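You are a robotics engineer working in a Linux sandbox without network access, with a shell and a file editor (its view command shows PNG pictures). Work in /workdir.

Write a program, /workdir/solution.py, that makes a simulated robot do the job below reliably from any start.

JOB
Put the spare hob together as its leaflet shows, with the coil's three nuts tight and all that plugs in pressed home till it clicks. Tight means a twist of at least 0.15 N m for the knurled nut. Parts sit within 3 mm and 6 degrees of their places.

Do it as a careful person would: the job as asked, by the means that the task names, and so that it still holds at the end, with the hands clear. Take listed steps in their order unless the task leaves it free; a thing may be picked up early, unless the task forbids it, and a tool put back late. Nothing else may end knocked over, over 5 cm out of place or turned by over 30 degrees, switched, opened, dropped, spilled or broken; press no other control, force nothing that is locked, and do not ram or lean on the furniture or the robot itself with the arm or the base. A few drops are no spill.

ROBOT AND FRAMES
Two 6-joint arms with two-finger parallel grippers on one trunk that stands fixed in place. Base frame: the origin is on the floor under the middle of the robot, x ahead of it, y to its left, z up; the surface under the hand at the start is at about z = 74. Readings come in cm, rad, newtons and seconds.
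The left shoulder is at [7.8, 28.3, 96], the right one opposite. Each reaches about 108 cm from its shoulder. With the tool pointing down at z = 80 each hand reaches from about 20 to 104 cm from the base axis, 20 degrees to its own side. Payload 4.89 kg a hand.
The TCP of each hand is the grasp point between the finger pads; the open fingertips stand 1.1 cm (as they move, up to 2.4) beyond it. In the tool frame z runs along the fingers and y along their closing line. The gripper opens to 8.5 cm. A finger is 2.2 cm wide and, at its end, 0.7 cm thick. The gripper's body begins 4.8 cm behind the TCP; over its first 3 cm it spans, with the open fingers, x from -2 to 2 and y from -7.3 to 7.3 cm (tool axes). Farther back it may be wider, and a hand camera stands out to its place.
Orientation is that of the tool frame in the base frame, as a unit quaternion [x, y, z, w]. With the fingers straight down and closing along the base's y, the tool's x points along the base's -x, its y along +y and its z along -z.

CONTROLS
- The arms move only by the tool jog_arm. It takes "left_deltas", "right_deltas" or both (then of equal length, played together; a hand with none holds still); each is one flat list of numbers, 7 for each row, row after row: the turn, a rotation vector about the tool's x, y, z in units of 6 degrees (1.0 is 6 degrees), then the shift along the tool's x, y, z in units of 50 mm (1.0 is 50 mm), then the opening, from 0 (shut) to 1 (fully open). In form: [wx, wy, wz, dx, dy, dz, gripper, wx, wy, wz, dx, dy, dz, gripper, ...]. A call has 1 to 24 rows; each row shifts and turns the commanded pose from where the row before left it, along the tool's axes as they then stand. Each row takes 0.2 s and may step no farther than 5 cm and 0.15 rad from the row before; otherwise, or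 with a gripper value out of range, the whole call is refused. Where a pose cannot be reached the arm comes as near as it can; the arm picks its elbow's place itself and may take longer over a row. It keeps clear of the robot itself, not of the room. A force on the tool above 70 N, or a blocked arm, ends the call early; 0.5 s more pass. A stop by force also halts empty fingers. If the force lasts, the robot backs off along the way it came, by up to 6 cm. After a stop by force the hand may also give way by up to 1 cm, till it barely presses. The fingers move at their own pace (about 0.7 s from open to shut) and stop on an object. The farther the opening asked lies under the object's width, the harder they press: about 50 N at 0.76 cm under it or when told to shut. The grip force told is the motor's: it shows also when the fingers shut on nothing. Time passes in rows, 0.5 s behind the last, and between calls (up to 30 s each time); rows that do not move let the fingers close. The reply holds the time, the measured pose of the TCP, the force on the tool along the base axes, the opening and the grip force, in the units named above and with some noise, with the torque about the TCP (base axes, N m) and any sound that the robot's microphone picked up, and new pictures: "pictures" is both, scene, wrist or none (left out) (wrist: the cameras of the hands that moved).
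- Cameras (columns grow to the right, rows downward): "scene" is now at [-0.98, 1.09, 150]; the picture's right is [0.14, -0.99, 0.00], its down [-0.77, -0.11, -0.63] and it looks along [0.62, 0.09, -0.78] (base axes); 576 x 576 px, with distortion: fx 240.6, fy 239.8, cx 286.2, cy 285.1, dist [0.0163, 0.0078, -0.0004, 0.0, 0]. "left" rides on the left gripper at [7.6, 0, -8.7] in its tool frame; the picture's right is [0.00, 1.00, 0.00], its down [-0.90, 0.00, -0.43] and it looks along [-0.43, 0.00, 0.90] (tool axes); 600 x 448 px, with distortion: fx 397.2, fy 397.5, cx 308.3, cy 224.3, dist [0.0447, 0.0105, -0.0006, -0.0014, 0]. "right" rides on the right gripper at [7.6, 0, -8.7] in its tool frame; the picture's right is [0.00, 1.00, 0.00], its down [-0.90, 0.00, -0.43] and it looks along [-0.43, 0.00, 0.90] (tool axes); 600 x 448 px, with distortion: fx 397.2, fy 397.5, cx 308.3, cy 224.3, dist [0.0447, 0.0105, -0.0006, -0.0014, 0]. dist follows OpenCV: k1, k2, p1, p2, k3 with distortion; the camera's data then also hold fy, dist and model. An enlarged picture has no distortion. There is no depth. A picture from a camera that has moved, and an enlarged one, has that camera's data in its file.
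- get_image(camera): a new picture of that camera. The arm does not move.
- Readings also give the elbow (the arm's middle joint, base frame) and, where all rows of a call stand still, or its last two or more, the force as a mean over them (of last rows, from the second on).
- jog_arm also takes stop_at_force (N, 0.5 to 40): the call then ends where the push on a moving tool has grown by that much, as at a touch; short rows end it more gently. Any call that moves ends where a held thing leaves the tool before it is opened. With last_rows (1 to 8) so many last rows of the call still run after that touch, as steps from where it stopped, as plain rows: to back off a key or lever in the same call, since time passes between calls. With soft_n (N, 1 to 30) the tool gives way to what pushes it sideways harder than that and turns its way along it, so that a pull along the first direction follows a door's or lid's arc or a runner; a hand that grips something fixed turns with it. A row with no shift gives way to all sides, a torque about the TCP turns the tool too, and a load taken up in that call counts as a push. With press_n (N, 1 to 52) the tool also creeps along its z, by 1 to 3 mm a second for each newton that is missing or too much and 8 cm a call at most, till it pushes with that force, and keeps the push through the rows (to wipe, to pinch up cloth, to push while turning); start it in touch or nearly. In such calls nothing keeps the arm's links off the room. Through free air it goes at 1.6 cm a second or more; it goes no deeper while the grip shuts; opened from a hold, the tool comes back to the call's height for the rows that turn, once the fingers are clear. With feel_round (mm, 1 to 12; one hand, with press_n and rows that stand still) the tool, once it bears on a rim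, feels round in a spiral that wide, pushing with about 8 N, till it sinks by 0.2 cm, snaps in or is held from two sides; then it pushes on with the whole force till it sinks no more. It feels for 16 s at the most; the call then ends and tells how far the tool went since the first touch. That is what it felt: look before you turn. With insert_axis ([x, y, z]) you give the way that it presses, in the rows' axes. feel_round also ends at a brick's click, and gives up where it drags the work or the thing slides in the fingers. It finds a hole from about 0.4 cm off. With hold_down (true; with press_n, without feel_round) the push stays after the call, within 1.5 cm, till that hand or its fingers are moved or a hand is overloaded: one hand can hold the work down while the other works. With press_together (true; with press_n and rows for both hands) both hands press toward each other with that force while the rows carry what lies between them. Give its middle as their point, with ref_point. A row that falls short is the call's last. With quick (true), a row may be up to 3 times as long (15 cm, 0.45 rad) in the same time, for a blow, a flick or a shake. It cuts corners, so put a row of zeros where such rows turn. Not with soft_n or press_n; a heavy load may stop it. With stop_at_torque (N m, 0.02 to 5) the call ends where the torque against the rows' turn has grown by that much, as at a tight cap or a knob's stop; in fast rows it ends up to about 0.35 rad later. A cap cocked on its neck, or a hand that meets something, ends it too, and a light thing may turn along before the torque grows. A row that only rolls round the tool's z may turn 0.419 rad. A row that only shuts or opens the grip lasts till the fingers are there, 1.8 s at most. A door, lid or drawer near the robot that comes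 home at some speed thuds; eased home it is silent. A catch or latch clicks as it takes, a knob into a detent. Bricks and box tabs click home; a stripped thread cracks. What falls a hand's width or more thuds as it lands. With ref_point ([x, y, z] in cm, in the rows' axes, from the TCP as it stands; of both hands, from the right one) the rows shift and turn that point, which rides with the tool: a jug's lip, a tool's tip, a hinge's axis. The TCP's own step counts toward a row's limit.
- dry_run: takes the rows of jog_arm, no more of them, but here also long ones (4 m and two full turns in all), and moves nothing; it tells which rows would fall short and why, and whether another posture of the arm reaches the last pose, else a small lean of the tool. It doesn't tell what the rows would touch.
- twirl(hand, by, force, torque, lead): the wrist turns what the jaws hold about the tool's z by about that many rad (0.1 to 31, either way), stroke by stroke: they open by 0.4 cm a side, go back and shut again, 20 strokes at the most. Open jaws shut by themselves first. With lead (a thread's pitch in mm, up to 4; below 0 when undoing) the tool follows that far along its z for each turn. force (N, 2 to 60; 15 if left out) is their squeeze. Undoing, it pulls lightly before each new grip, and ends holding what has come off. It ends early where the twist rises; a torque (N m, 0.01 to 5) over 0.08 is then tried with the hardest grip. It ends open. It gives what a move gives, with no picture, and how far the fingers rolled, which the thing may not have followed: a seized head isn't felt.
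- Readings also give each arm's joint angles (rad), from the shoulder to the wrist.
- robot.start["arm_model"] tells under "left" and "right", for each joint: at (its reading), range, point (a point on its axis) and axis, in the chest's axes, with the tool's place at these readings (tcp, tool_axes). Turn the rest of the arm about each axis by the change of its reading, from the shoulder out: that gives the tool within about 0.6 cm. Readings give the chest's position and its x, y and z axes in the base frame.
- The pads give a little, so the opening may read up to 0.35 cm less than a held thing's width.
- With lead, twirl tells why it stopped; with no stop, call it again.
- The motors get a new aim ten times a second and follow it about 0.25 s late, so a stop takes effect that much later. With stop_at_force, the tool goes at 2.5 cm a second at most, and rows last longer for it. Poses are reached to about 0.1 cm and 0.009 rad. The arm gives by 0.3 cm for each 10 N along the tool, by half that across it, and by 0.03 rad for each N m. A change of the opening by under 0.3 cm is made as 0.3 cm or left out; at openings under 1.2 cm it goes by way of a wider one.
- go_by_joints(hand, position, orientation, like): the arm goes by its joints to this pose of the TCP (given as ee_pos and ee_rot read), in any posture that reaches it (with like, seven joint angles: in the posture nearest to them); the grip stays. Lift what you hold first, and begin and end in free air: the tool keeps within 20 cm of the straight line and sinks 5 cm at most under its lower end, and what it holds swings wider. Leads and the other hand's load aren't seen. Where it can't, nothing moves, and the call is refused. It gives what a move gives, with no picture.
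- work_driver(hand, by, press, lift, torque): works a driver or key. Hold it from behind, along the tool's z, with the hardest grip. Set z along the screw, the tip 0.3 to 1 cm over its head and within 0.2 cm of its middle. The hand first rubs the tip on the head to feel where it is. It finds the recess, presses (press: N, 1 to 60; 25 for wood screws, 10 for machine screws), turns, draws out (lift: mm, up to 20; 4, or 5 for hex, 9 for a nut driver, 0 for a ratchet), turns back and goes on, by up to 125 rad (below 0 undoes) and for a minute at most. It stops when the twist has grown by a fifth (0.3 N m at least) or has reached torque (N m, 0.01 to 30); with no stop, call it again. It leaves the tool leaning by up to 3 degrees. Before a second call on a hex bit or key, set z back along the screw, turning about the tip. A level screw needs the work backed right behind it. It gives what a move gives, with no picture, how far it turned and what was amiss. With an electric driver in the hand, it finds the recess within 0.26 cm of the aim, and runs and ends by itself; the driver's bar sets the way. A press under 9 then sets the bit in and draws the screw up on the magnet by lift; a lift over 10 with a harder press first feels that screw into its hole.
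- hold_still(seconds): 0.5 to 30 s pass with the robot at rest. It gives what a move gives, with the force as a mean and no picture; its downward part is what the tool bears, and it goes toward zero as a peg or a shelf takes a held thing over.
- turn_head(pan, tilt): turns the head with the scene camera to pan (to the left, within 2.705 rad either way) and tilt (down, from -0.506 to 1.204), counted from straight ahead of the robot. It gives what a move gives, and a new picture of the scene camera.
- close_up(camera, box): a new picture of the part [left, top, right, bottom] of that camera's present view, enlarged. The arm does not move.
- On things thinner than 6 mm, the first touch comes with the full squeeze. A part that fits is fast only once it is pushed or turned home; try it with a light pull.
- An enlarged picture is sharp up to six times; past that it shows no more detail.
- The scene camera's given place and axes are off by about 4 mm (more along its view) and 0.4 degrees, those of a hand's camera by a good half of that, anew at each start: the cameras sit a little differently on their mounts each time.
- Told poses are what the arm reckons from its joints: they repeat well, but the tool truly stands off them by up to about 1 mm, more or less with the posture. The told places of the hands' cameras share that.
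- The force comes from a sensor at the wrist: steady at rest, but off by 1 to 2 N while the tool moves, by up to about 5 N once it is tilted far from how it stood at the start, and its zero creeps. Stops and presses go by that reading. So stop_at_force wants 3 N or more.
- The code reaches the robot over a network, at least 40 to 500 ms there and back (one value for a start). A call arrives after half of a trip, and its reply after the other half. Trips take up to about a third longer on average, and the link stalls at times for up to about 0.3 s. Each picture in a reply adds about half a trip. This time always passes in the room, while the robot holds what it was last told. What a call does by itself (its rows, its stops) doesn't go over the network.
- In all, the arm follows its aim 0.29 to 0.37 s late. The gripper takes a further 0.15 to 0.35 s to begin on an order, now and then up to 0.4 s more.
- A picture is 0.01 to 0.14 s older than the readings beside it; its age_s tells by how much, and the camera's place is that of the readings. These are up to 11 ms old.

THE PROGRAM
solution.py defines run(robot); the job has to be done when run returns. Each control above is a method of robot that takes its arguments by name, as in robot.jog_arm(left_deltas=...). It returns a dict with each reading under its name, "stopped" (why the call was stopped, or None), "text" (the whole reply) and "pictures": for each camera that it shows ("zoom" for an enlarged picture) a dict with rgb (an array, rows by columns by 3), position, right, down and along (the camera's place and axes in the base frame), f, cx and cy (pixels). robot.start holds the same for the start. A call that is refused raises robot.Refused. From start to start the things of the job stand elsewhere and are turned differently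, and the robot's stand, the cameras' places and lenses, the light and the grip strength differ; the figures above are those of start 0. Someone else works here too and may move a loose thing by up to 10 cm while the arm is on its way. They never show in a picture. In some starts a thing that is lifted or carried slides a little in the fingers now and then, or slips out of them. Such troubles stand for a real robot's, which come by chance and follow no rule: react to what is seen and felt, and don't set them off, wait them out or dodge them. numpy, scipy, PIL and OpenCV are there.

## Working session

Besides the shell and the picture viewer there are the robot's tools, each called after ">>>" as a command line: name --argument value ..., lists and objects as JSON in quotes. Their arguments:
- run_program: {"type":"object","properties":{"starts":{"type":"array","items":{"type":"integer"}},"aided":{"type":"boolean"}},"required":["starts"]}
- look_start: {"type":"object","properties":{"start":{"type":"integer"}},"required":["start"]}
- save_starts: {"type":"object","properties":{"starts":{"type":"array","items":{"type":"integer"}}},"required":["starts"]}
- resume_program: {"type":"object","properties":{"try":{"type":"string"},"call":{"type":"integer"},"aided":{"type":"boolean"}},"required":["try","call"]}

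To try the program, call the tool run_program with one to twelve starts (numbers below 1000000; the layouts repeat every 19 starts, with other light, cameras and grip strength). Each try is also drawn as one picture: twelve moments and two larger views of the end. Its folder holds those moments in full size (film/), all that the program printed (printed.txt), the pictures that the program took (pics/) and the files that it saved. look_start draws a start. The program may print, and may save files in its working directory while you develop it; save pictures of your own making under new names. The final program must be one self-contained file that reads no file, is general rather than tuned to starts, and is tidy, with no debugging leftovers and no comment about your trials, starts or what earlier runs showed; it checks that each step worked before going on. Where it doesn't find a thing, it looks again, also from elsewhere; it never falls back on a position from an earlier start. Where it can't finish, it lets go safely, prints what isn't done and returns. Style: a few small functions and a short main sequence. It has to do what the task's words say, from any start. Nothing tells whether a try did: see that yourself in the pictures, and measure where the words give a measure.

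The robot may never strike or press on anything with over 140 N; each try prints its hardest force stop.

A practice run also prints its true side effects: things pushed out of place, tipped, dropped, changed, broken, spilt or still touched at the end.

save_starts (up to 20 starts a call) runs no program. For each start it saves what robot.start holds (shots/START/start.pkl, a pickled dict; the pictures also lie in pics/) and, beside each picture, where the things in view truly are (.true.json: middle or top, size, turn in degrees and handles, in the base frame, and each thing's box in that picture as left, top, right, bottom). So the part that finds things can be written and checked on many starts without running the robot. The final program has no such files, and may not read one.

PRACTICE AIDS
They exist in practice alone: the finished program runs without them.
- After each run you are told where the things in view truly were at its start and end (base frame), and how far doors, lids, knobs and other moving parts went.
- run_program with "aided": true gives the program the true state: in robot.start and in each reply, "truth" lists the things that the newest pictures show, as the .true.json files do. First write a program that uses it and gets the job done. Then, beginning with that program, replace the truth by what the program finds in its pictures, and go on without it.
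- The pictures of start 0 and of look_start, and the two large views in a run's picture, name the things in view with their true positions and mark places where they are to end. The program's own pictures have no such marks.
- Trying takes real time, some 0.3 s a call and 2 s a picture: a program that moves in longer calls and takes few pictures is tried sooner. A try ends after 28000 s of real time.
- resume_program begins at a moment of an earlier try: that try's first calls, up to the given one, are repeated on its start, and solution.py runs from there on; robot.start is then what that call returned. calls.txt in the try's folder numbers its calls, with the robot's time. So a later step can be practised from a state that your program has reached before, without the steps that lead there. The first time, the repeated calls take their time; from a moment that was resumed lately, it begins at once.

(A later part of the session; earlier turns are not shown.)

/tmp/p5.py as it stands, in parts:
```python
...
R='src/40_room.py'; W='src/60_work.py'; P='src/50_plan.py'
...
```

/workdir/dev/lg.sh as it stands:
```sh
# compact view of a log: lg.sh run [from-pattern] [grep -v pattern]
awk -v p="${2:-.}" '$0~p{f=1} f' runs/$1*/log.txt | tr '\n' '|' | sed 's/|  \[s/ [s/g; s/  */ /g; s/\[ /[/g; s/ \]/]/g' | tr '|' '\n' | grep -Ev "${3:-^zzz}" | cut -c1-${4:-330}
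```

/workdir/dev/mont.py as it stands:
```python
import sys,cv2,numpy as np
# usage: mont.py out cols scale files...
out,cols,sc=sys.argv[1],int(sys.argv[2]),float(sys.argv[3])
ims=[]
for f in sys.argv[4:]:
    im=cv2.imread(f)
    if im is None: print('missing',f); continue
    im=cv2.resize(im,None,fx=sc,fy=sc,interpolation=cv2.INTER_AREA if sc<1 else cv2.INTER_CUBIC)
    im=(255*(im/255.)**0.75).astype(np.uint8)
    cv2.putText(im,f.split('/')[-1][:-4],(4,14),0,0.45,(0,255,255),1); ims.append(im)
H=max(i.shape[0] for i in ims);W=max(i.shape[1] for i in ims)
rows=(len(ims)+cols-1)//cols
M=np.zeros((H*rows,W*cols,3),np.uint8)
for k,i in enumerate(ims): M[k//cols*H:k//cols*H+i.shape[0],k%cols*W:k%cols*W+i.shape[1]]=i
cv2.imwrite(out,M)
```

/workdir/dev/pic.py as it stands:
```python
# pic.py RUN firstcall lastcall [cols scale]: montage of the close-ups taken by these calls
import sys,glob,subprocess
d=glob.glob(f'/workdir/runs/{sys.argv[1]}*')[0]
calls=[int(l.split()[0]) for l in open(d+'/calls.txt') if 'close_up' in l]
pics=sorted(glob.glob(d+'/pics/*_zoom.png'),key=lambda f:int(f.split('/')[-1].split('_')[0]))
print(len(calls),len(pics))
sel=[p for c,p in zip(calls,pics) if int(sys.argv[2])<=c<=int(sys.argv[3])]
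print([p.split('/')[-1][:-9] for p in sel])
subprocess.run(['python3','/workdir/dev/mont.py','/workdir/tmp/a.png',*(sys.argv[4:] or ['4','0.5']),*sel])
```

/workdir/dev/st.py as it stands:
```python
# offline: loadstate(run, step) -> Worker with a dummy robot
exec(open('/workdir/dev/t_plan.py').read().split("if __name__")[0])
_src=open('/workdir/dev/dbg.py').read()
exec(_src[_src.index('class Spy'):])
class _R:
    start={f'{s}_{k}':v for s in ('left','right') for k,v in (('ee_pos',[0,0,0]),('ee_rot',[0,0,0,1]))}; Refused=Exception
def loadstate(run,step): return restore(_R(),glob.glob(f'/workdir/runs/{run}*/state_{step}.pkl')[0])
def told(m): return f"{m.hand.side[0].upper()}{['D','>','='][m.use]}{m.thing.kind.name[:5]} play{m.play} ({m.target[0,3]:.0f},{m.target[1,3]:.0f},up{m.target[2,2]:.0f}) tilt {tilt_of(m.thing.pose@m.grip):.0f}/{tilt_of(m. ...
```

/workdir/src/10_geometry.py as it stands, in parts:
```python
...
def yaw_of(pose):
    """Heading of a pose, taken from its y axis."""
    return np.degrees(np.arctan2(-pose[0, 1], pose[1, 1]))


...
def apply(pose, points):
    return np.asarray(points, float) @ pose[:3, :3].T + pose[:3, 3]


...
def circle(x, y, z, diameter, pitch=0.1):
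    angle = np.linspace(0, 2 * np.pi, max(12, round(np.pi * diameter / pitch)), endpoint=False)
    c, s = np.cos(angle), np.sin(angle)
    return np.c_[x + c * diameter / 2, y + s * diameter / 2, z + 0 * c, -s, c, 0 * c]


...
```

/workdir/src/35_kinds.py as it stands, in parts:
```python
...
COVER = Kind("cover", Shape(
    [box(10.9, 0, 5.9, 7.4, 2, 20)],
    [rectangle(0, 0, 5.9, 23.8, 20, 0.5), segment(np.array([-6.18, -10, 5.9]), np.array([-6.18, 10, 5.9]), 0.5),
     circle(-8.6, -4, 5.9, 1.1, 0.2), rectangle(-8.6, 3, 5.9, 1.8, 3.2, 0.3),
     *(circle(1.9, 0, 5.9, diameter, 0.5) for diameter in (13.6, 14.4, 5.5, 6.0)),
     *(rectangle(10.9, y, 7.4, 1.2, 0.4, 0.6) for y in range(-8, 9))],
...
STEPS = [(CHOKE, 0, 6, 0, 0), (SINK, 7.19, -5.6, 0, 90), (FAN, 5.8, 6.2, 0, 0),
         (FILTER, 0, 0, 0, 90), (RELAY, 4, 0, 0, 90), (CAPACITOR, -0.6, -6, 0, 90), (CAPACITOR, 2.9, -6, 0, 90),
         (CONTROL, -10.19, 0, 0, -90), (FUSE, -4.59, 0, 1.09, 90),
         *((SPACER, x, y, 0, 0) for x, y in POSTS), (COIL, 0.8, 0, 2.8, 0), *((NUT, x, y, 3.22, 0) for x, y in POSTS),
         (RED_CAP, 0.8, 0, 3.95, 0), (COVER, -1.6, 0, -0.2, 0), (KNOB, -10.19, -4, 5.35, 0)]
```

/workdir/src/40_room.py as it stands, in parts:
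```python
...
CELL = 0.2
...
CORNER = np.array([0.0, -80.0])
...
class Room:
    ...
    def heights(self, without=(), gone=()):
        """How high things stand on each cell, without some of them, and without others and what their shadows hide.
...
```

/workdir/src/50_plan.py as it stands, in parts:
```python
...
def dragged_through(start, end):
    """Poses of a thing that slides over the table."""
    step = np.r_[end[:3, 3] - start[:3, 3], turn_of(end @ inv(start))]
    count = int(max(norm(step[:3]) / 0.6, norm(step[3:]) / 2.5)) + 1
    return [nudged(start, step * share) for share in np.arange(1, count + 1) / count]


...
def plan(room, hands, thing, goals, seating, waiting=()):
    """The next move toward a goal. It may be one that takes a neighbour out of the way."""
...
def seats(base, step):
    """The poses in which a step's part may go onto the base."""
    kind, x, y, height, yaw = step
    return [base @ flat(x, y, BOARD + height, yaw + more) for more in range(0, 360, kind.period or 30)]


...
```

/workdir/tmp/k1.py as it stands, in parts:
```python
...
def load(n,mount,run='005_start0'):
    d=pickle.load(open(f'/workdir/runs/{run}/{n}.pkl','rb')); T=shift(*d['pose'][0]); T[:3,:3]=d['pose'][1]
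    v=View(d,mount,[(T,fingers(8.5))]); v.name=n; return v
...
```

>>> run_program --starts '[54,55,57,58,59,60,61,62]'

```text
start 54: the program ran to its end; ended at 1658 s after 697 calls; force stops 0; side effects: none; picture: runs/035_start54/film.png
truly, at the start (base frame, cm): fan middle [92.9, -18.1, 74.7], turned 28.0 degrees; heat sink middle [60.8, -12.6, 75.2], turned 175.0 degrees; copper choke middle [66.0, -6.7, 74.7], turned 151.0 degrees; copper coil middle [77.2, -9.1, 74.9], turned -92.0 degrees; white spacer middle [89.3, -27.0, 75.4], turned 178.0 degrees; white spacer middle [64.8, -21.4, 75.4], turned -93.0 degrees; white spacer middle [68.1, -35.5, 75.4], turned -149.0 degrees; glass-topped cover middle [70.2, 37.7, 77.7], turned 178.0 degrees; black capacitor middle [51.4, 21.5, 74.8], turned 59.0 degrees; black capacitor middle [52.6, -14.9, 74.8], turned -24.0 degrees; blue relay middle [83.4, 17.8, 74.9], turned 157.0 degrees; yellow filter middle [75.4, -21.2, 74.6], turned 3.0 degrees; fuse middle [55.8, 47.8, 75.2], turned -90.0 degrees; control board middle [45.9, 5.0, 75.2], turned -14.0 degrees; knurled nut middle [60.6, -23.5, 74.7], turned 40.0 degrees; knurled nut middle [70.2, -30.8, 74.7], turned -166.0 degrees
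truly, at the end (base frame, cm): glass-topped cover middle [66.9, 13.4, 78.6], turned -90.0 degrees; black capacitor middle [71.4, 7.5, 76.2], turned -90.0 degrees; blue relay middle [72.5, 13.5, 76.1], turned 90.0 degrees; fuse middle [63.9, 13.5, 76.5], turned -90.0 degrees; control board middle [58.3, 13.5, 78.6], turned -90.0 degrees; hob knob middle [58.3, 9.5, 81.7], turned -137.0 degrees; red fibre washer middle [55.0, -45.7, 74.4], turned -90.0 degrees; red fibre washer middle [55.0, -40.2, 74.4], turned -90.0 degrees; mill drawer middle [58.2, -53.2, 75.9], turned -90.0 degrees; small thumb nut middle [61.0, -45.7, 74.7], turned -90.0 degrees; small thumb nut middle [61.0, -40.2, 74.7], turned -90.0 degrees
Trying again: something slipped out of the left hand.
The hob is put together.

start 55: the program ran to its end; ended at 1515 s after 696 calls; force stops 0; side effects: none; picture: runs/035_start55/film.png
truly, at the start (base frame, cm): fan middle [98.1, -7.1, 74.7], turned 84.0 degrees; heat sink middle [52.7, -7.7, 75.2], turned 100.0 degrees; copper choke middle [47.1, 20.1, 74.7], turned 19.0 degrees; copper coil middle [83.6, 6.1, 74.9], turned -91.0 degrees; white spacer middle [62.6, 8.6, 75.4], turned 1.0 degrees; white spacer middle [72.3, 14.4, 75.4], turned -141.0 degrees; white spacer middle [59.0, 7.4, 75.4], turned -57.0 degrees; glass-topped cover middle [78.5, 57.7, 77.7], turned -172.0 degrees; black capacitor middle [65.7, 1.0, 74.8], turned -178.0 degrees; black capacitor middle [77.6, -6.8, 74.8], turned 94.0 degrees; blue relay middle [63.5, -4.0, 74.9], turned -52.0 degrees; yellow filter middle [61.3, -12.7, 74.6], turned -155.0 degrees; fuse middle [60.8, 62.8, 75.2], turned -90.0 degrees; control board middle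 [47.4, 49.7, 75.2], turned 68.0 degrees; knurled nut middle [73.1, -11.8, 74.7], turned 7.0 degrees; knurled nut middle [58.1, 1.3, 74.7], turned -12.0 degrees
truly, at the end (base frame, cm): copper choke middle [73.4, 34.4, 75.8], turned -47.0 degrees; copper coil middle [75.3, 28.4, 78.7], turned -90.0 degrees; white spacer middle [69.7, 20.8, 76.5], turned -144.0 degrees; glass-topped cover middle [71.9, 28.4, 78.6], turned -90.0 degrees; fuse middle [68.9, 28.5, 76.5], turned -90.0 degrees; control board middle [63.3, 28.3, 78.6], turned -90.0 degrees; knurled nut middle [69.7, 35.9, 79.0], turned -120.0 degrees; hob knob middle [63.3, 24.3, 81.7], turned 59.0 degrees; mill drawer middle [63.2, -38.2, 75.9], turned -90.0 degrees; red fibre washer middle [60.0, -30.7, 74.4], turned -90.0 degrees
The hob is put together.

start 57: the program ran to its end; ended at 1472 s after 690 calls; force stops 0; side effects: none; picture: runs/035_start57/film.png
truly, at the start (base frame, cm): fan middle [67.8, -12.7, 74.7], turned 96.0 degrees; heat sink middle [92.6, -28.7, 75.2], turned -175.0 degrees; copper choke middle [47.6, 14.1, 74.7], turned -77.0 degrees; copper coil middle [82.4, -9.9, 74.9], turned -99.0 degrees; white spacer middle [50.2, -20.1, 75.4], turned -115.0 degrees; white spacer middle [84.5, -32.2, 75.4], turned -63.0 degrees; white spacer middle [82.5, -25.7, 75.4], turned 78.0 degrees; glass-topped cover middle [75.9, 46.7, 77.7], turned 87.0 degrees; black capacitor middle [87.8, 19.0, 74.8], turned 105.0 degrees; black capacitor middle [69.9, -23.6, 74.8], turned 40.0 degrees; blue relay middle [48.4, -26.1, 74.9], turned -9.0 degrees; yellow filter middle [49.8, -30.4, 74.6], turned 62.0 degrees; fuse middle [60.8, 47.8, 75.2], turned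 -90.0 degrees; control board middle [45.6, 25.2, 75.2], turned 45.0 degrees; knurled nut middle [59.7, -5.0, 74.7], turned -84.0 degrees; knurled nut middle [45.5, -8.3, 74.7], turned -143.0 degrees
truly, at the end (base frame, cm): glass-topped cover middle [71.9, 13.4, 78.6], turned -90.0 degrees; fuse middle [68.9, 13.5, 76.5], turned -90.0 degrees; control board middle [63.3, 13.4, 78.6], turned -90.0 degrees; hob knob middle [63.3, 9.4, 81.7], turned 91.0 degrees; red fibre washer middle [60.0, -45.7, 74.4], turned -90.0 degrees; red fibre washer middle [60.0, -40.2, 74.4], turned -90.0 degrees; mill drawer middle [63.2, -53.2, 75.9], turned -90.0 degrees
The hob is put together.

start 58: the program ran to its end; ended at 2295 s after 895 calls; force stops 2, the hardest at 85 N; side effects: none; picture: runs/035_start58/film.png
truly, at the start (base frame, cm): fan middle [87.2, -20.9, 74.7], turned 0.0 degrees; heat sink middle [77.4, -15.5, 75.2], turned 72.0 degrees; copper choke middle [67.3, 15.2, 74.7], turned -35.0 degrees; copper coil middle [99.5, -8.6, 74.9], turned -92.0 degrees; white spacer middle [60.6, -2.5, 75.4], turned -32.0 degrees; white spacer middle [77.0, -6.7, 75.4], turned 137.0 degrees; white spacer middle [81.9, -8.5, 75.4], turned -12.0 degrees; glass-topped cover middle [94.5, 38.3, 77.7], turned 2.0 degrees; black capacitor middle [68.9, -32.3, 74.8], turned -123.0 degrees; black capacitor middle [86.4, -10.2, 74.8], turned 162.0 degrees; blue relay middle [68.1, -22.0, 74.9], turned -160.0 degrees; yellow filter middle [81.1, -25.3, 74.6], turned 168.0 degrees; fuse middle [75.8, 47.8, 75.2], turned -90.0 degrees; control board middle [68.3, 3.7, 75.2], turned -88.0 degrees; knurled nut middle [74.7, -25.5, 74.7], turned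 -105.0 degrees; knurled nut middle [65.6, -14.6, 74.7], turned -96.0 degrees
truly, at the end (base frame, cm): fan middle [86.0, 17.1, 75.8], turned 1.0 degrees; heat sink middle [87.6, 5.4, 76.3], turned -89.0 degrees; copper choke middle [80.2, 16.8, 75.8], turned -119.0 degrees; copper coil middle [82.1, 10.9, 78.7], turned -89.0 degrees; white spacer middle [88.6, 10.9, 76.5], turned -41.0 degrees; white spacer middle [76.6, 3.2, 76.5], turned 136.0 degrees; glass-topped cover middle [78.6, 10.9, 78.6], turned -89.0 degrees; fuse middle [75.6, 10.8, 76.5], turned -89.0 degrees; control board middle [70.1, 10.7, 78.6], turned -89.0 degrees; hob knob middle [70.1, 6.7, 81.7], turned -92.0 degrees
Trying again: something slipped out of the left hand.
Trying again: something slipped out of the left hand.
Trying again: the cover met something.
Trying again: the cover met something.
Trying again: something slipped out of the left hand.
Trying again: something slipped out of the left hand.
The hob is put together.

start 59: the program ran to its end; ended at 1708 s after 833 calls; force stops 0; side effects: none; picture: runs/035_start59/film.png
truly, at the start (base frame, cm): fan middle [83.9, -24.9, 74.7], turned -72.0 degrees; heat sink middle [84.5, -32.2, 75.2], turned 161.0 degrees; copper choke middle [56.1, 6.1, 74.7], turned 156.0 degrees; copper coil middle [87.9, -8.0, 74.9], turned -80.0 degrees; white spacer middle [72.5, -0.2, 75.4], turned 146.0 degrees; white spacer middle [59.7, -40.8, 75.4], turned -163.0 degrees; white spacer middle [72.5, -14.0, 75.4], turned -27.0 degrees; glass-topped cover middle [82.4, 43.1, 77.7], turned -109.0 degrees; black capacitor middle [54.8, -12.2, 74.8], turned 48.0 degrees; black capacitor middle [69.3, -8.4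, 74.8], turned -21.0 degrees; blue relay middle [94.8, -24.5, 74.9], turned 57.0 degrees; yellow filter middle [64.4, -13.8, 74.6], turned -17.0 degrees; fuse middle [65.8, 47.8, 75.2], turned -90.0 degrees; control board middle [50.7, 20.1, 75.2], turned -81.0 degrees; knurled nut middle [63.9, -21.7, 74.7], turned 165.0 degrees; knurled nut middle [70.8, -19.6, 74.7], turned -176.0 degrees
truly, at the end (base frame, cm): copper choke middle [78.5, 19.4, 75.8], turned 88.0 degrees; copper coil middle [80.4, 13.4, 78.7], turned -90.0 degrees; white spacer middle [86.9, 13.4, 76.5], turned 157.0 degrees; glass-topped cover middle [76.9, 13.3, 78.6], turned -90.0 degrees; black capacitor middle [78.0, 7.4, 76.2], turned -90.0 degrees; fuse middle [73.9, 13.4, 76.5], turned -90.0 degrees; control board middle [68.3, 13.3, 78.6], turned -90.0 degrees; knurled nut middle [86.8, 13.4, 79.0], turned 51.0 degrees; hob knob middle [68.3, 9.3, 81.7], turned 45.0 degrees
Trying again: the relay is not where it was.
Trying again: the knob does not sit right.
The hob is put together.

start 60: the program ran to its end; ended at 1715 s after 803 calls; force stops 0; side effects: none; picture: runs/035_start60/film.png
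truly, at the start (base frame, cm): fan middle [84.8, 6.7, 74.7], turned -75.0 degrees; heat sink middle [61.1, -7.3, 75.2], turned 145.0 degrees; copper choke middle [67.7, -34.8, 74.7], turned -7.0 degrees; copper coil middle [75.8, -12.2, 74.9], turned -96.0 degrees; white spacer middle [57.0, -15.0, 75.4], turned -111.0 degrees; white spacer middle [50.7, 1.2, 75.4], turned 125.0 degrees; white spacer middle [50.7, 17.0, 75.4], turned -53.0 degrees; glass-topped cover middle [73.3, 36.2, 77.7], turned 91.0 degrees; black capacitor middle [89.6, -17.7, 74.8], turned -41.0 degrees; black capacitor middle [55.7, -25.5, 74.8], turned -159.0 degrees; blue relay middle [41.3, -37.4, 74.9], turned -121.0 degrees; yellow filter middle [46.9, -19.7, 74.6], turned 41.0 degrees; fuse middle [55.8, 47.8, 75.2], turned -90.0 degrees; control board middle [62.8, 54.7, 75.2], turned 157.0 degrees; knurled nut middle [52.9, -12.5, 74.7], turned 143.0 degrees; knurled nut middle [60.5, -23.8, 74.7], turned -148.0 degrees
truly, at the end (base frame, cm): fan middle [74.4, 19.5, 75.8], turned -90.0 degrees; copper coil middle [70.4, 13.4, 78.7], turned -90.0 degrees; glass-topped cover middle [67.0, 13.3, 78.6], turned -90.0 degrees; fuse middle [64.0, 13.4, 76.5], turned -90.0 degrees; control board middle [58.4, 13.3, 78.6], turned -90.0 degrees; hob knob middle [58.4, 9.3, 81.7], turned -68.0 degrees; red fibre washer middle [55.0, -45.7, 74.4], turned -90.0 degrees; red fibre washer middle [55.0, -40.2, 74.4], turned -90.0 degrees; mill drawer middle [58.2, -53.2, 75.9], turned -90.0 degrees; small thumb nut middle [61.0, -45.7, 74.7], turned -90.0 degrees; small thumb nut middle [61.0, -40.2, 74.7], turned -90.0 degrees
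Trying again: something slipped out of the left hand.
Trying again: the coil is not where it was.
Trying again: something slipped out of the left hand.
The hob is put together.

start 61: the program ran to its end; ended at 308 s after 222 calls; force stops 0; side effects: none; picture: runs/035_start61/film.png
truly, at the start (base frame, cm): fan middle [73.0, -9.9, 74.7], turned 122.0 degrees; heat sink middle [80.1, -33.3, 75.2], turned 68.0 degrees; copper choke middle [62.5, -7.3, 74.7], turned 111.0 degrees; copper coil middle [88.5, -7.8, 74.9], turned -95.0 degrees; white spacer middle [59.2, 10.3, 75.4], turned 168.0 degrees; white spacer middle [75.3, -1.4, 75.4], turned 132.0 degrees; white spacer middle [62.4, -26.3, 75.4], turned 34.0 degrees; glass-topped cover middle [78.9, 43.3, 77.7], turned -175.0 degrees; black capacitor middle [84.0, -21.3, 74.8], turned 158.0 degrees; black capacitor middle [67.2, -20.2, 74.8], turned -18.0 degrees; blue relay middle [66.2, -12.6, 74.9], turned -95.0 degrees; yellow filter middle [48.1, -24.9, 74.6], turned -92.0 degrees; fuse middle [65.8, 47.8, 75.2], turned -90.0 degrees; control board middle [47.9, 34.7, 75.2], turned 164.0 degrees; knurled nut middle [103.0, -18.5, 74.7], turned 38.0 degrees; knurled nut middle [54.2, 17.5, 74.7], turned 46.0 degrees
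truly, at the end (base frame, cm): fan middle [84.5, 19.5, 75.8], turned 90.0 degrees; copper choke middle [78.7, 19.3, 75.8], turned 109.0 degrees; copper coil middle [88.5, -7.8, 74.9], turned -95.0 degrees; white spacer middle [59.2, 10.3, 75.4], turned 168.0 degrees; white spacer middle [75.3, -1.4, 75.4], turned 132.0 degrees; white spacer middle [62.4, -26.3, 75.4], turned 34.0 degrees; glass-topped cover middle [78.9, 43.3, 77.7], turned -175.0 degrees; black capacitor middle [84.0, -21.3, 74.8], turned 158.0 degrees; black capacitor middle [67.2, -20.2, 74.8], turned -18.0 degrees; blue relay middle [66.2, -12.6, 74.9], turned -95.0 degrees; yellow filter middle [48.1, -24.9, 74.6], turned -92.0 degrees; fuse middle [65.8, 47.8, 75.2], turned -90.0 degrees; control board middle [47.9, 34.7, 75.2], turned 164.0 degrees; knurled nut middle [103.0, -18.5, 74.7], turned 38.0 degrees; knurled nut middle [54.2, 17.5, 74.7], turned 46.0 degrees; knurled nut middle [54.1, -13.7, 74.7], turned -108.0 degrees
Trying again: the left hand was held up on its way (None).
Stopped: there is no free way for the left hand. Not put in: filter, relay, capacitor, capacitor, control board, fuse, spacer, spacer, spacer, coil, nut, nut, nut, red cap, cover, knob.

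start 62: the program ran to its end; ended at 1704 s after 662 calls; force stops 0; side effects: none; picture: runs/035_start62/film.png
truly, at the start (base frame, cm): fan middle [91.2, -29.5, 74.7], turned 104.0 degrees; heat sink middle [40.9, -26.5, 75.2], turned 94.0 degrees; copper choke middle [62.8, -19.3, 74.7], turned 110.0 degrees; copper coil middle [78.3, -8.6, 74.9], turned -93.0 degrees; white spacer middle [70.5, -27.4, 75.4], turned -69.0 degrees; white spacer middle [43.3, -12.3, 75.4], turned 62.0 degrees; white spacer middle [50.1, 6.4, 75.4], turned 91.0 degrees; glass-topped cover middle [72.9, 44.6, 77.7], turned -91.0 degrees; black capacitor middle [65.2, -3.8, 74.8], turned 13.0 degrees; black capacitor middle [69.0, -34.4, 74.8], turned -75.0 degrees; blue relay middle [51.9, 2.2, 74.9], turned -36.0 degrees; yellow filter middle [59.9, -12.1, 74.6], turned 141.0 degrees; fuse middle [55.8, 47.8, 75.2], turned -90.0 degrees; control board middle [41.1, 17.5, 75.2], turned -57.0 degrees; knurled nut middle [66.4, 28.2, 74.7], turned 16.0 degrees; knurled nut middle [82.1, 23.3, 74.7], turned -105.0 degrees
truly, at the end (base frame, cm): copper coil middle [70.3, 13.3, 78.7], turned -91.0 degrees; white spacer middle [64.7, 20.8, 76.5], turned 76.0 degrees; glass-topped cover middle [66.8, 13.2, 78.6], turned -90.0 degrees; black capacitor middle [71.4, 7.3, 76.2], turned -91.0 degrees; blue relay middle [72.5, 13.3, 76.0], turned 90.0 degrees; fuse middle [63.9, 13.4, 76.5], turned -90.0 degrees; control board middle [58.3, 13.3, 78.6], turned -90.0 degrees; knurled nut middle [64.6, 5.8, 79.0], turned -6.0 degrees; knurled nut middle [64.7, 20.8, 79.0], turned -124.0 degrees; knurled nut middle [76.8, 13.3, 79.0], turned -36.0 degrees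; hob knob middle [58.3, 9.3, 81.7], turned -78.0 degrees; red fibre washer middle [55.0, -45.7, 74.4], turned -90.0 degrees; red fibre washer middle [55.0, -40.2, 74.4], turned -90.0 degrees; mill drawer middle [58.2, -53.2, 75.9], turned -90.0 degrees; small thumb nut middle [61.0, -45.7, 74.7], turned -90.0 degrees; small thumb nut middle [61.0, -40.2, 74.7], turned -90.0 degrees
Trying again: the hand does not hold the choke.
The hob is put together.
```

```bash
cd /workdir; bash dev/lg.sh 035_start61 "state 3" "^(base|held|gripped|aim|real)" 420; echo; bash dev/lg.sh 035_start58 "state 17" "^(base|held|gripped|aim|real|lowered|depth)" 260; echo; bash dev/lg.sh 035_start59 "state 18" "^(real)" 200
```

```text
== state 3 at call 215
MOVE left filter 1 0.35 [48.14 -24.96 74.6] [50. 4.]
sight filter 0.86 [0.06 0.07] 1.14 [s021]
holes filter 1.70 0.45
MOVE left filter 1 0.25 [48.2 -24.88 74.6] [50. 4.]
 #219 jog_arm left hand out of reach, approached as far as the arm can: row 4 (row 4: joint 3 at its end (1 is at the shoulder); short by 1.2 cm and 0.0 rad)
TROUBLE the left hand was held up on its way (None) [51.03 -25.01 94.31]
 #221 jog_arm left hand out of reach, approached as far as the arm can: row 2 (row 2: joint 3 at its end (1 is at the shoulder); short by 1.4 cm and 0.0 rad)
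GAVE UP there is no free way for the left hand
== state end at call 221
 #222 jog_arm left hand out of reach, approached as far as the arm can: row 1 (row 1: joint 3 at its end (1 is at the shoulder); short by 2.1 cm and 0.0 rad)

== state 17 at call 728
MOVE left cover 0 0.60 [94.38 38.29 80.65] [94. 38.]
sight cover 0.83 [0.12 -0.01] 0.01 [s111]
grip 0.02 2.21 2.29 54.90
 #738 jog_arm stopped in row 6 (left hand): the held thing left the tool; the commanded pose is now the measured one
TROUBLE something slipped out of the left hand [91.91 47.92 83.36]
MOVE left cover 0 0.60 [94.62 39.5 80.65] [94. 40.]
sight cover 0.80 [0.02 -0.03] -0.04 [s112]
grip 0.02 2.16 2.29 54.50
 #752 jog_arm stopped in row 5 (left hand): the held thing left the tool; the commanded pose is now the measured one
TROUBLE something slipped out of the left hand [84.35 46.55 83.37]
MOVE left cover 0 0.60 [94.13 39.72 80.65] [94. 40.]
sight cover 0.81 [0.02 0.06] 0.17 [s113]
grip 0.00 2.21 2.29 54.50
 #765 jog_arm stopped in row 6 (left hand): the force on the tool passed its limit at 77 N (the readings are from after the stop); the commanded pose is now the measured one
TROUBLE the cover met something [83.65 46.16 83.28]
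MOVE left cover 0 0.60 [93.05 40.88 80.65] [94. 40.]
sight cover 0.80 [0.1 0.05] -0.14 [s114]
grip -0.05 2.21 2.29 54.50
 #778 jog_arm stopped in row 6 (left hand): the force on the tool passed its limit at 85 N (the readings are from after the stop); the commanded pose is now the measured one
TROUBLE the cover met something [82.52 46.09 83.32]
MOVE left cover 0 0.60 [92.74 41.12 80.65] [94. 42.]
sight cover 0.79 [0.07 0.03] 0.36 [s115]
grip 0.04 2.16 2.29 54.00
 #791 jog_arm stopped in row 4 (left hand): the held thing left the tool; the commanded pose is now the measured one
TROUBLE something slipped out of the left hand [81.89 46.17 83.36]
MOVE left cover 0 0 [92.5 41.54 80.65] [93.52 39.36]
sight cover 0.63 [0.09 0.] 0.65 [s116]
MOVE left cover 0 0.60 [93.47 39.42 80.65] [94. 40.]
sight cover 0.78 [-0.15 0.41] -0.43 [s117]
grip -0.03 2.21 2.29 54.40
 #815 jog_arm stopped in row 6 (left hand): the held thing left the tool; the commanded pose is now the measured one
TROUBLE something slipped out of the left hand [82.09 43.54 83.37]
MOVE left cover 0 0.60 [93.29 40.21 80.65] [94. 40.]
sight cover 0.85 [0.06 0.05] 0.21 [s118]
grip -0.02 2.16 2.21 54.50
MOVE left cover 2 0.60 [93.9 39.95 80.65] [78.65 10.85]
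sight cover 0.80 [-0.01 -0.08] -0.06 [s119]
grip 0.01 1.99 2.00 56.00
seated False -0.01
review 0.67 [-0.09 0.] -0.38 [s124]
== state 18 at call 855
MOVE right knob 1 0.60 [96.75 -30.44 74.9] [58. 8.]
sight knob 0.86 [-0.52 0.01] -3.49 [s125]
holes knob 1.80 -0.02
grip 0.02 3.12 3.14 54.60
put 0.41 [-0.3, 0.8, 1.3]
MOVE left knob 2 0.60 [58. 8. 74.9] [70.13 6.77]
sight knob 0.83 [-0.17 0.02] 0.83 [s127]
holes knob 1.80 0.03
grip -0.16 3.12 3.14 55.10
pushed 12 83.56 False
 #892 jog_arm heard: snap
pushed 24 83.44 True
seated True 0.37

== state 18 at call 766
MOVE right knob 2 0.60 [64.73 -27.8 74.9] [68.3 9.33]
sight knob 0.64 [-0.08 -0.05] 15.35 [s112]
holes knob 1.80 -0.00
grip -0.05 3.12 3.14 40.00
gripped 0.85 [0.03 -0.] 0.00 [s113]
held 0.84 0.03 [0.01 0. -0.02] [-0. -0.13 -0.] [s114]
base 0.88 [0.23 0.03 0.05] [0.09 -0.72 0.06] [s115]
aim [-0.03 -0.] [-0.06 0.14 -0.05]
lowered 0.51 [-0.5, -0.1, 1.4] True
pushed 12 83.68 False
pushed 24 83.67 False
pushed 38 83.11 False
depth [0.18 0.03 -0.06] [0.03, -0.2, 0.01]
 #787 jog_arm the right tool went since the first touch: [0.02, -0.08, 0.02] / stopped in row 2 (right hand): it sank and bears again, or is held from two sides; the commanded pose is now the measured
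felt [0.16 -0.09 -0.07]
lowered -0.06 [-0.6, 1.0, 1.0] False
pushed 12 83.10 False
pushed 24 83.10 False
pushed 38 83.09 False
pushed 50 83.09 False
depth [0.02 0.07 -0.08] [0.08, -0.15, 0.0]
seated False -0.08
base 0.74 [0.06 -0.05 0.04] [-0.25 -0.57 0.12] [s116]
review 0.49 [0.2 0.06] 3.44 [s117]
TROUBLE the knob does not sit right [68.6 9.22 86.93]
HUNT knob [68.38 9.3 81.35] 1.00
spotted [(0.0, 68.4, 9.3, 82.3, 1.0), (0.8, 68.4, 9.3, 82.0, 1.0), (0.79, 68.4, 9.3, 82.0, 1.0), (0.74, 68.4, 9.3, 82.0, 1.0)]
best 0.80 [68.42 9.31 81.96] 1.00 [s118] [s119] [s120] [s121] [s122] [s123]
MOVE left knob 2 0.60 [68.42 9.31 81.96] [68.38 9.3]
sight knob 0.77 [-0.13 0.01] 0.36 [s124]
rival 0.00 1.00 1.00
holes knob 1.80 0.01
grip -0.01 3.12 3.14 40.00
gripped 0.75 [-0.05 0.01] 0.00 [s125]
held 0.86 0.16 [-0.04 -0.01 0.05] [0. 2.4 -0.] [s126]
base 0.88 [0.06 -0.02 -0.11] [-0.09 -0.52 -0.03] [s127]
aim [0.03 0.01] [-0.15 0.26 0.31]
lowered 0.59 [-2.0, -0.2, 1.1] True
pushed 12 83.81 False
pushed 24 83.80 False
 #830 jog_arm heard: snap
pushed 38 83.13 True
depth [0.08 -0.03 -0.09] [0.09, -0.5, -0.03]
seated True -0.09
```

```bash
cd /workdir && bash dev/lg.sh 035_start54 "state 4 " "^(real)" 200 | head -22; grep -h -B1 -A1 "^seated" runs/035_start5[57]/log.txt | grep seated | tr '\n' ';' | cut -c1-800
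```

```text
== state 4 at call 317
MOVE left relay 2 0.60 [83.34 17.92 74.9] [72.67 13.5]
sight relay 0.96 [0.06 -0.08] -0.35 [s044]
holes relay 1.80 -0.00
grip 0.05 1.61 1.60 37.70
gripped 0.85 [0.06 0.01] 0.00 [s045]
held 0.86 0.02 [-0. -0.02 0.] [0. 0.16 -0.] [s046]
base 0.83 [-0.02 -0.02 -0.01] [0.43 0.03 -0.12] [s047]
aim [-0.03 -0.03] [-0.07 0.01 -0.05]
lowered 0.61 [0.8, -0.3, -0.4] True
pushed 12 78.74 False
pushed 24 78.53 False
pushed 38 78.52 False
depth [0.1 -0.02 0.32] [-0.04, 0.03, -0.01]
 #336 jog_arm the left tool went since the first touch: [0.0, -0.07, 0.01] / stopped in row 2 (left hand): it sank and bears again, or is held from two sides; the commanded pose is now the measured on
felt [0.09 -0.1 0.3]
lowered 0.30 [-0.4, -0.5, 0.2] True
pushed 12 78.50 False
pushed 24 78.50 False
 #340 jog_arm heard: snap
pushed 38 78.32 True
depth [0. -0.01 0.12] [0.02, 0.0, 0.03]
seated False -0.03;seated False -0.01;seated False -0.01;seated True 0.00;seated True -0.02;seated True 0.02;seated True -0.04;seated True 0.04;seated True -0.03;seated False -0.03;seated False -0.01;seated False 0.00;seated False 0.03;seated True -0.06;seated True 0.06;seated True -0.06;seated True -0.07;seated False -0.05;seated True -0.17;seated False -0.02;seated False -0.03;seated False -0.00;seated True -0.02;seated True -0.01;seated True 0.01;seated True -0.03;seated True -0.03;seated True -0.06;seated False -0.01;seated False 0.00;seated False -0.01;seated False -0.01;seated True 0.02;seated True 0.03;seated True 0.07;seated True -0.04;seated False -0.00;seated True -0.16;
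```

```bash
cd /workdir && grep -h "^real" runs/035_start5[48]/log.txt | tail -1; for r in 54 58 61; do stat -c '%y' runs/035_start$r/film.png; done; python3 dev/mont.py tmp/a.png 4 0.6 runs/035_start58/s11[1-9]_*.jpg runs/035_start58/film/1[01]*.png; sed -n '/state 17/,/state 18/p' runs/035_start58/log.txt | grep -c .; awk '$1>=730 && $1<=740' runs/035_start58/calls.txt
```

```text
real 3721 cpu 150
1970-01-01 00:00:00.000000000 +0000
1970-01-01 00:00:00.000000000 +0000
1970-01-01 00:00:00.000000000 +0000
64
730 1954.5 s close_up
731 1956.8 s jog_arm
732 1958.0 s jog_arm
733 1959.4 s jog_arm
734 1961.5 s jog_arm
735 1963.6 s jog_arm
736 1966.4 s jog_arm
737 1967.7 s jog_arm
738 1969.7 s jog_arm
739 1971.8 s jog_arm
740 1973.5 s jog_arm
```

View /workdir/tmp/a.png

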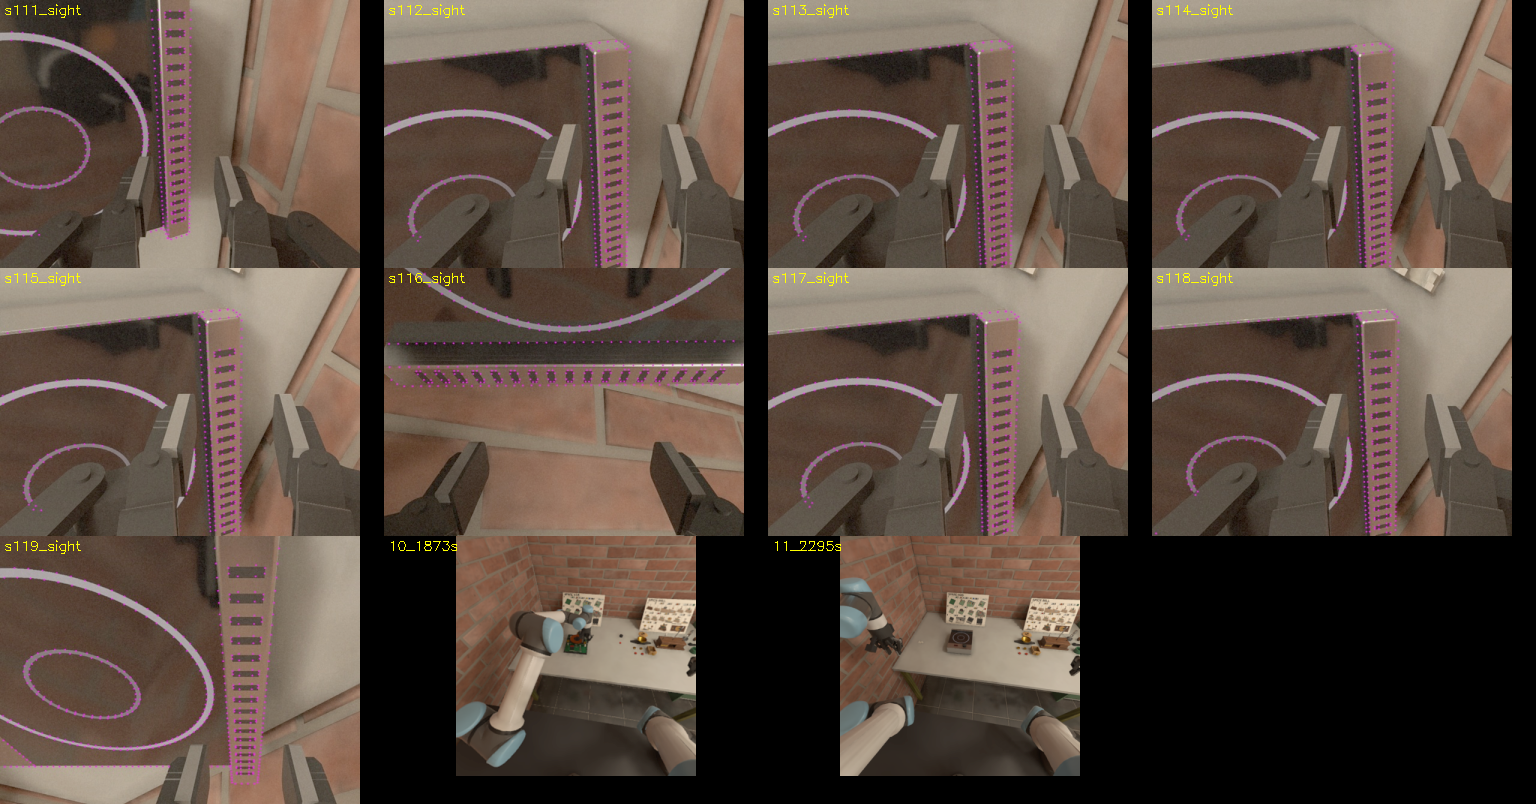

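```bash
cd /workdir && cat dev/off.py | head -40; cat > tmp/t.py <<'E'
exec(open('/workdir/dev/st.py').read())
w=loadstate('035_start58','17'); room=w.room
cov=[t for t in room.things if t.kind is COVER][0]
m=plan(room,w.hands,cov,seats(w.base.pose,STEPS[17]),True); print(told(m),yaw_of(cov.pose),yaw_of(m.target),room.wall)
h=room.heights([cov]); im=np.uint8(np.clip((h-74)*25+ (h>74.1)*60,0,255)); im=cv2.cvtColor(im,cv2.COLOR_GRAY2BGR); im[room.bare&(h<74.1)]=(60,90,0)
im=cv2.resize(im,None,fx=3,fy=3,interpolation=cv2.INTER_NEAREST)
for k,p in enumerate(dragged_through(cov.pose,m.target)[::3]):
    c=apply(p,[[11.9,10,0],[-11.9,10,0],[-11.9,-10,0],[11.9,-10,0]]); cv2.polylines(im,[np.int32((c[:,1::-1]-CORNER[::-1])/CELL*3)],True,(0,0,255) if k else (0,255,255),1)
cv2.imwrite('/workdir/tmp/b.png',im[900:1950,1050:2250][::-1,::-1])
E
python3 tmp/t.py; python3 dev/pic.py 035_start58 20 175 6 0.4 | cut -c1-600
```

```text
import sys,glob,pickle,os,time,json
for f in sorted(glob.glob('/workdir/src/*.py')): exec(compile(open(f).read(),f,'exec'))
np.set_printoptions(precision=3,suppress=True,linewidth=170)
def mkview(d,mount=np.eye(4)):
    T=d['told']; v=View(dict(f=d['f'],cx=d['centre'][0],cy=d['centre'][1],rgb=d['rgb']),T@mount,[(d['tool'],fingers(d['gap']))])
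    v.tool,v.gap,v.side,v.name=d['tool'],d['gap'],d['side'],d['name']; return v
def sweep(s): return [mkview(d) for d in pickle.load(open(sorted(glob.glob(f'/workdir/runs/*_start{s}/sweep.pkl'))[-1],'rb'))]
def draw(v,items=(),gamma=.75,text=None):
    im=(255*(np.clip(v.rgb[:,:,::-1],0,255)/255.)**gamma).astype(np.uint8).copy()
    for sh,T in items:
        for u in v.outline(sh,T)[1]: cv2.circle(im,tuple((u*16).astype(int)),13,(255,0,255),-1,cv2.LINE_AA,4)
    cv2.putText(im,text or getattr(v,'name',''),(4,14),0,.45,(0,255,255),1)
    return im
def save(ims,cols=3,sc=1,f='/workdir/tmp/a.png'):
    H=max(i.shape[0] for i in ims);W=max(i.shape[1] for i in ims);rows=(len(ims)+cols-1)//cols
    M=np.zeros((H*rows,W*cols,3),np.uint8)
    for k,i in enumerate(ims): M[k//cols*H:k//cols*H+i.shape[0],k%cols*W:k%cols*W+i.shape[1]]=i if i.ndim==3 else i[...,None]
    cv2.imwrite(f,cv2.resize(M,None,fx=sc,fy=sc,interpolation=cv2.INTER_AREA))

class FakeHand:
    """replays one recorded lookout"""
    def __init__(s,d):
        s.d=d; s.pose=d['tool']; s.gap=d['gap']; s.side=d['side']; s.big=None; s.zooms=0
    def look(s,points=None):
        d=s.d; v=mkview(d,d['mount'])
        if points is None: return v
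        s.zooms+=1
        if s.big is None:
            K=3; s.f=d['f']*K; s.c=(d['centre']+.5)*K-.5
            H,W=d['rgb'].shape[:2]; s.big=cv2.resize(d['rgb'],None,fx=K,fy=K,interpolation=cv2.INTER_CUBIC)
            for f,c,png in d['tiles']:
                im=cv2.imdecode(png,1); k=s.f/f
                M=np.array([[k,0,s.c[0]-k*c[0]],[0,k,s.c[1]-k*c[1]]])
                cv2.warpAffine(im,M,(W*K,H*K),s.big,cv2.INTER_CUBIC,cv2.BORDER_TRANSPARENT)
        px=v.project(points); size=v.size
        low=np.clip(px.min(0)-15,0,size-100); high=np.clip(px.max(0)+15,low+100,size)
        l,h=(low*3).astype(int),(high*3).astype(int)
        e=dict(d); e['rgb']=s.big[l[1]:h[1],l[0]:h[0]]; k=min(600/(h-l)[0],600/(h-l)[1])
        e['rgb']=cv2.resize(e['rgb'],None,fx=k,fy=k,interpolation=cv2.INTER_CUBIC if k>1 else cv2.INTER_AREA)
        e['f']=s.f*k; e['centre']=(s.c-l+.5)*k-.5
LDcover play0.6 (94,38,up1) tilt 21/21 91.87348423397653 119.99999999999999 59.10000000000001
247 247
['025', '027', '028', '029', '030', '031', '032', '034', '035', '036', '037', '038', '040', '041', '042', '043', '045', '046', '047', '048', '050', '051', '052', '053', '054', '056', '057', '058', '059', '061', '062', '063', '064', '066', '067', '070', '071', '072', '073', '075', '076', '077', '078', '079', '081', '082', '083', '084', '086', '087', '088', '089', '091', '092', '093', '094', '096', '097', '098', '099', '100', '102', '103', '104', '105', '106', '108', '109', '110', '113', '114', '115', '116', '117', '119', '120', '121', '124', '125', '126', '127', '129', '134', '136', '137', '140
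```

View /workdir/tmp/b.png

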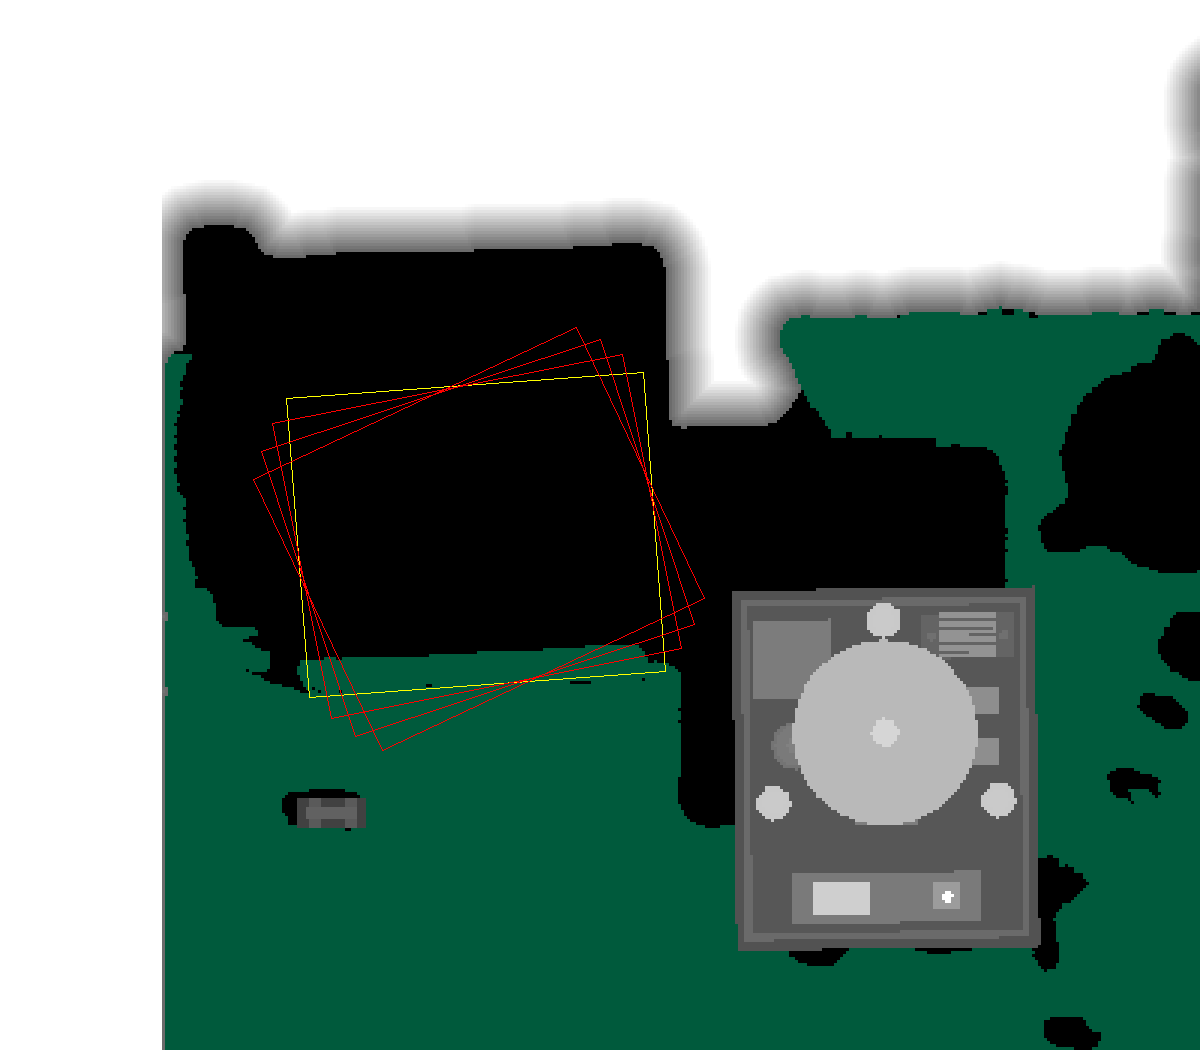

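```bash
cd /workdir && python3 - <<'E'
import glob,json,numpy as np,cv2
out=[]
for f in sorted(glob.glob('runs/035_start58/pics/*_zoom.json'))[:110]:
    d=json.load(open(f))
    if d.get('f',d.get('fx',0))<450 and d['position'][0]>60 and d['position'][1]>10 and d['position'][2]>105: out.append((f,d))
print([(f[-13:-10],np.round(d['position']).tolist()) for f,d in out])
ims=[]
for f,d in out[:4]:
    im=cv2.imread(f[:-4]+'png'); R=np.array([d['right'],d['down'],d['along']]); F=d.get('f',d.get('fx'))
    def px(p): q=R@(np.array(p)-d['position']); return (int(d['cx']+F*q[0]/q[2]),int(d['cy']+F*q[1]/q[2]))
    for x in (105,107,109):
        for y in range(-6,46,2): cv2.circle(im,px([x,y,74]),1,(255,0,255) if y%10 else (255,0,0),-1)
    ims.append(im)
while len(ims)<4: ims.append(ims[0]*0)
cv2.imwrite('tmp/a.png',cv2.resize(np.vstack([np.hstack(ims[:2]),np.hstack(ims[2:4])]),None,fx=1.2,fy=1.2))
E
```

```text
[('136', [60.0, 20.0, 112.0]), ('140', [72.0, 20.0, 112.0]), ('153', [78.0, 47.0, 112.0])]
```

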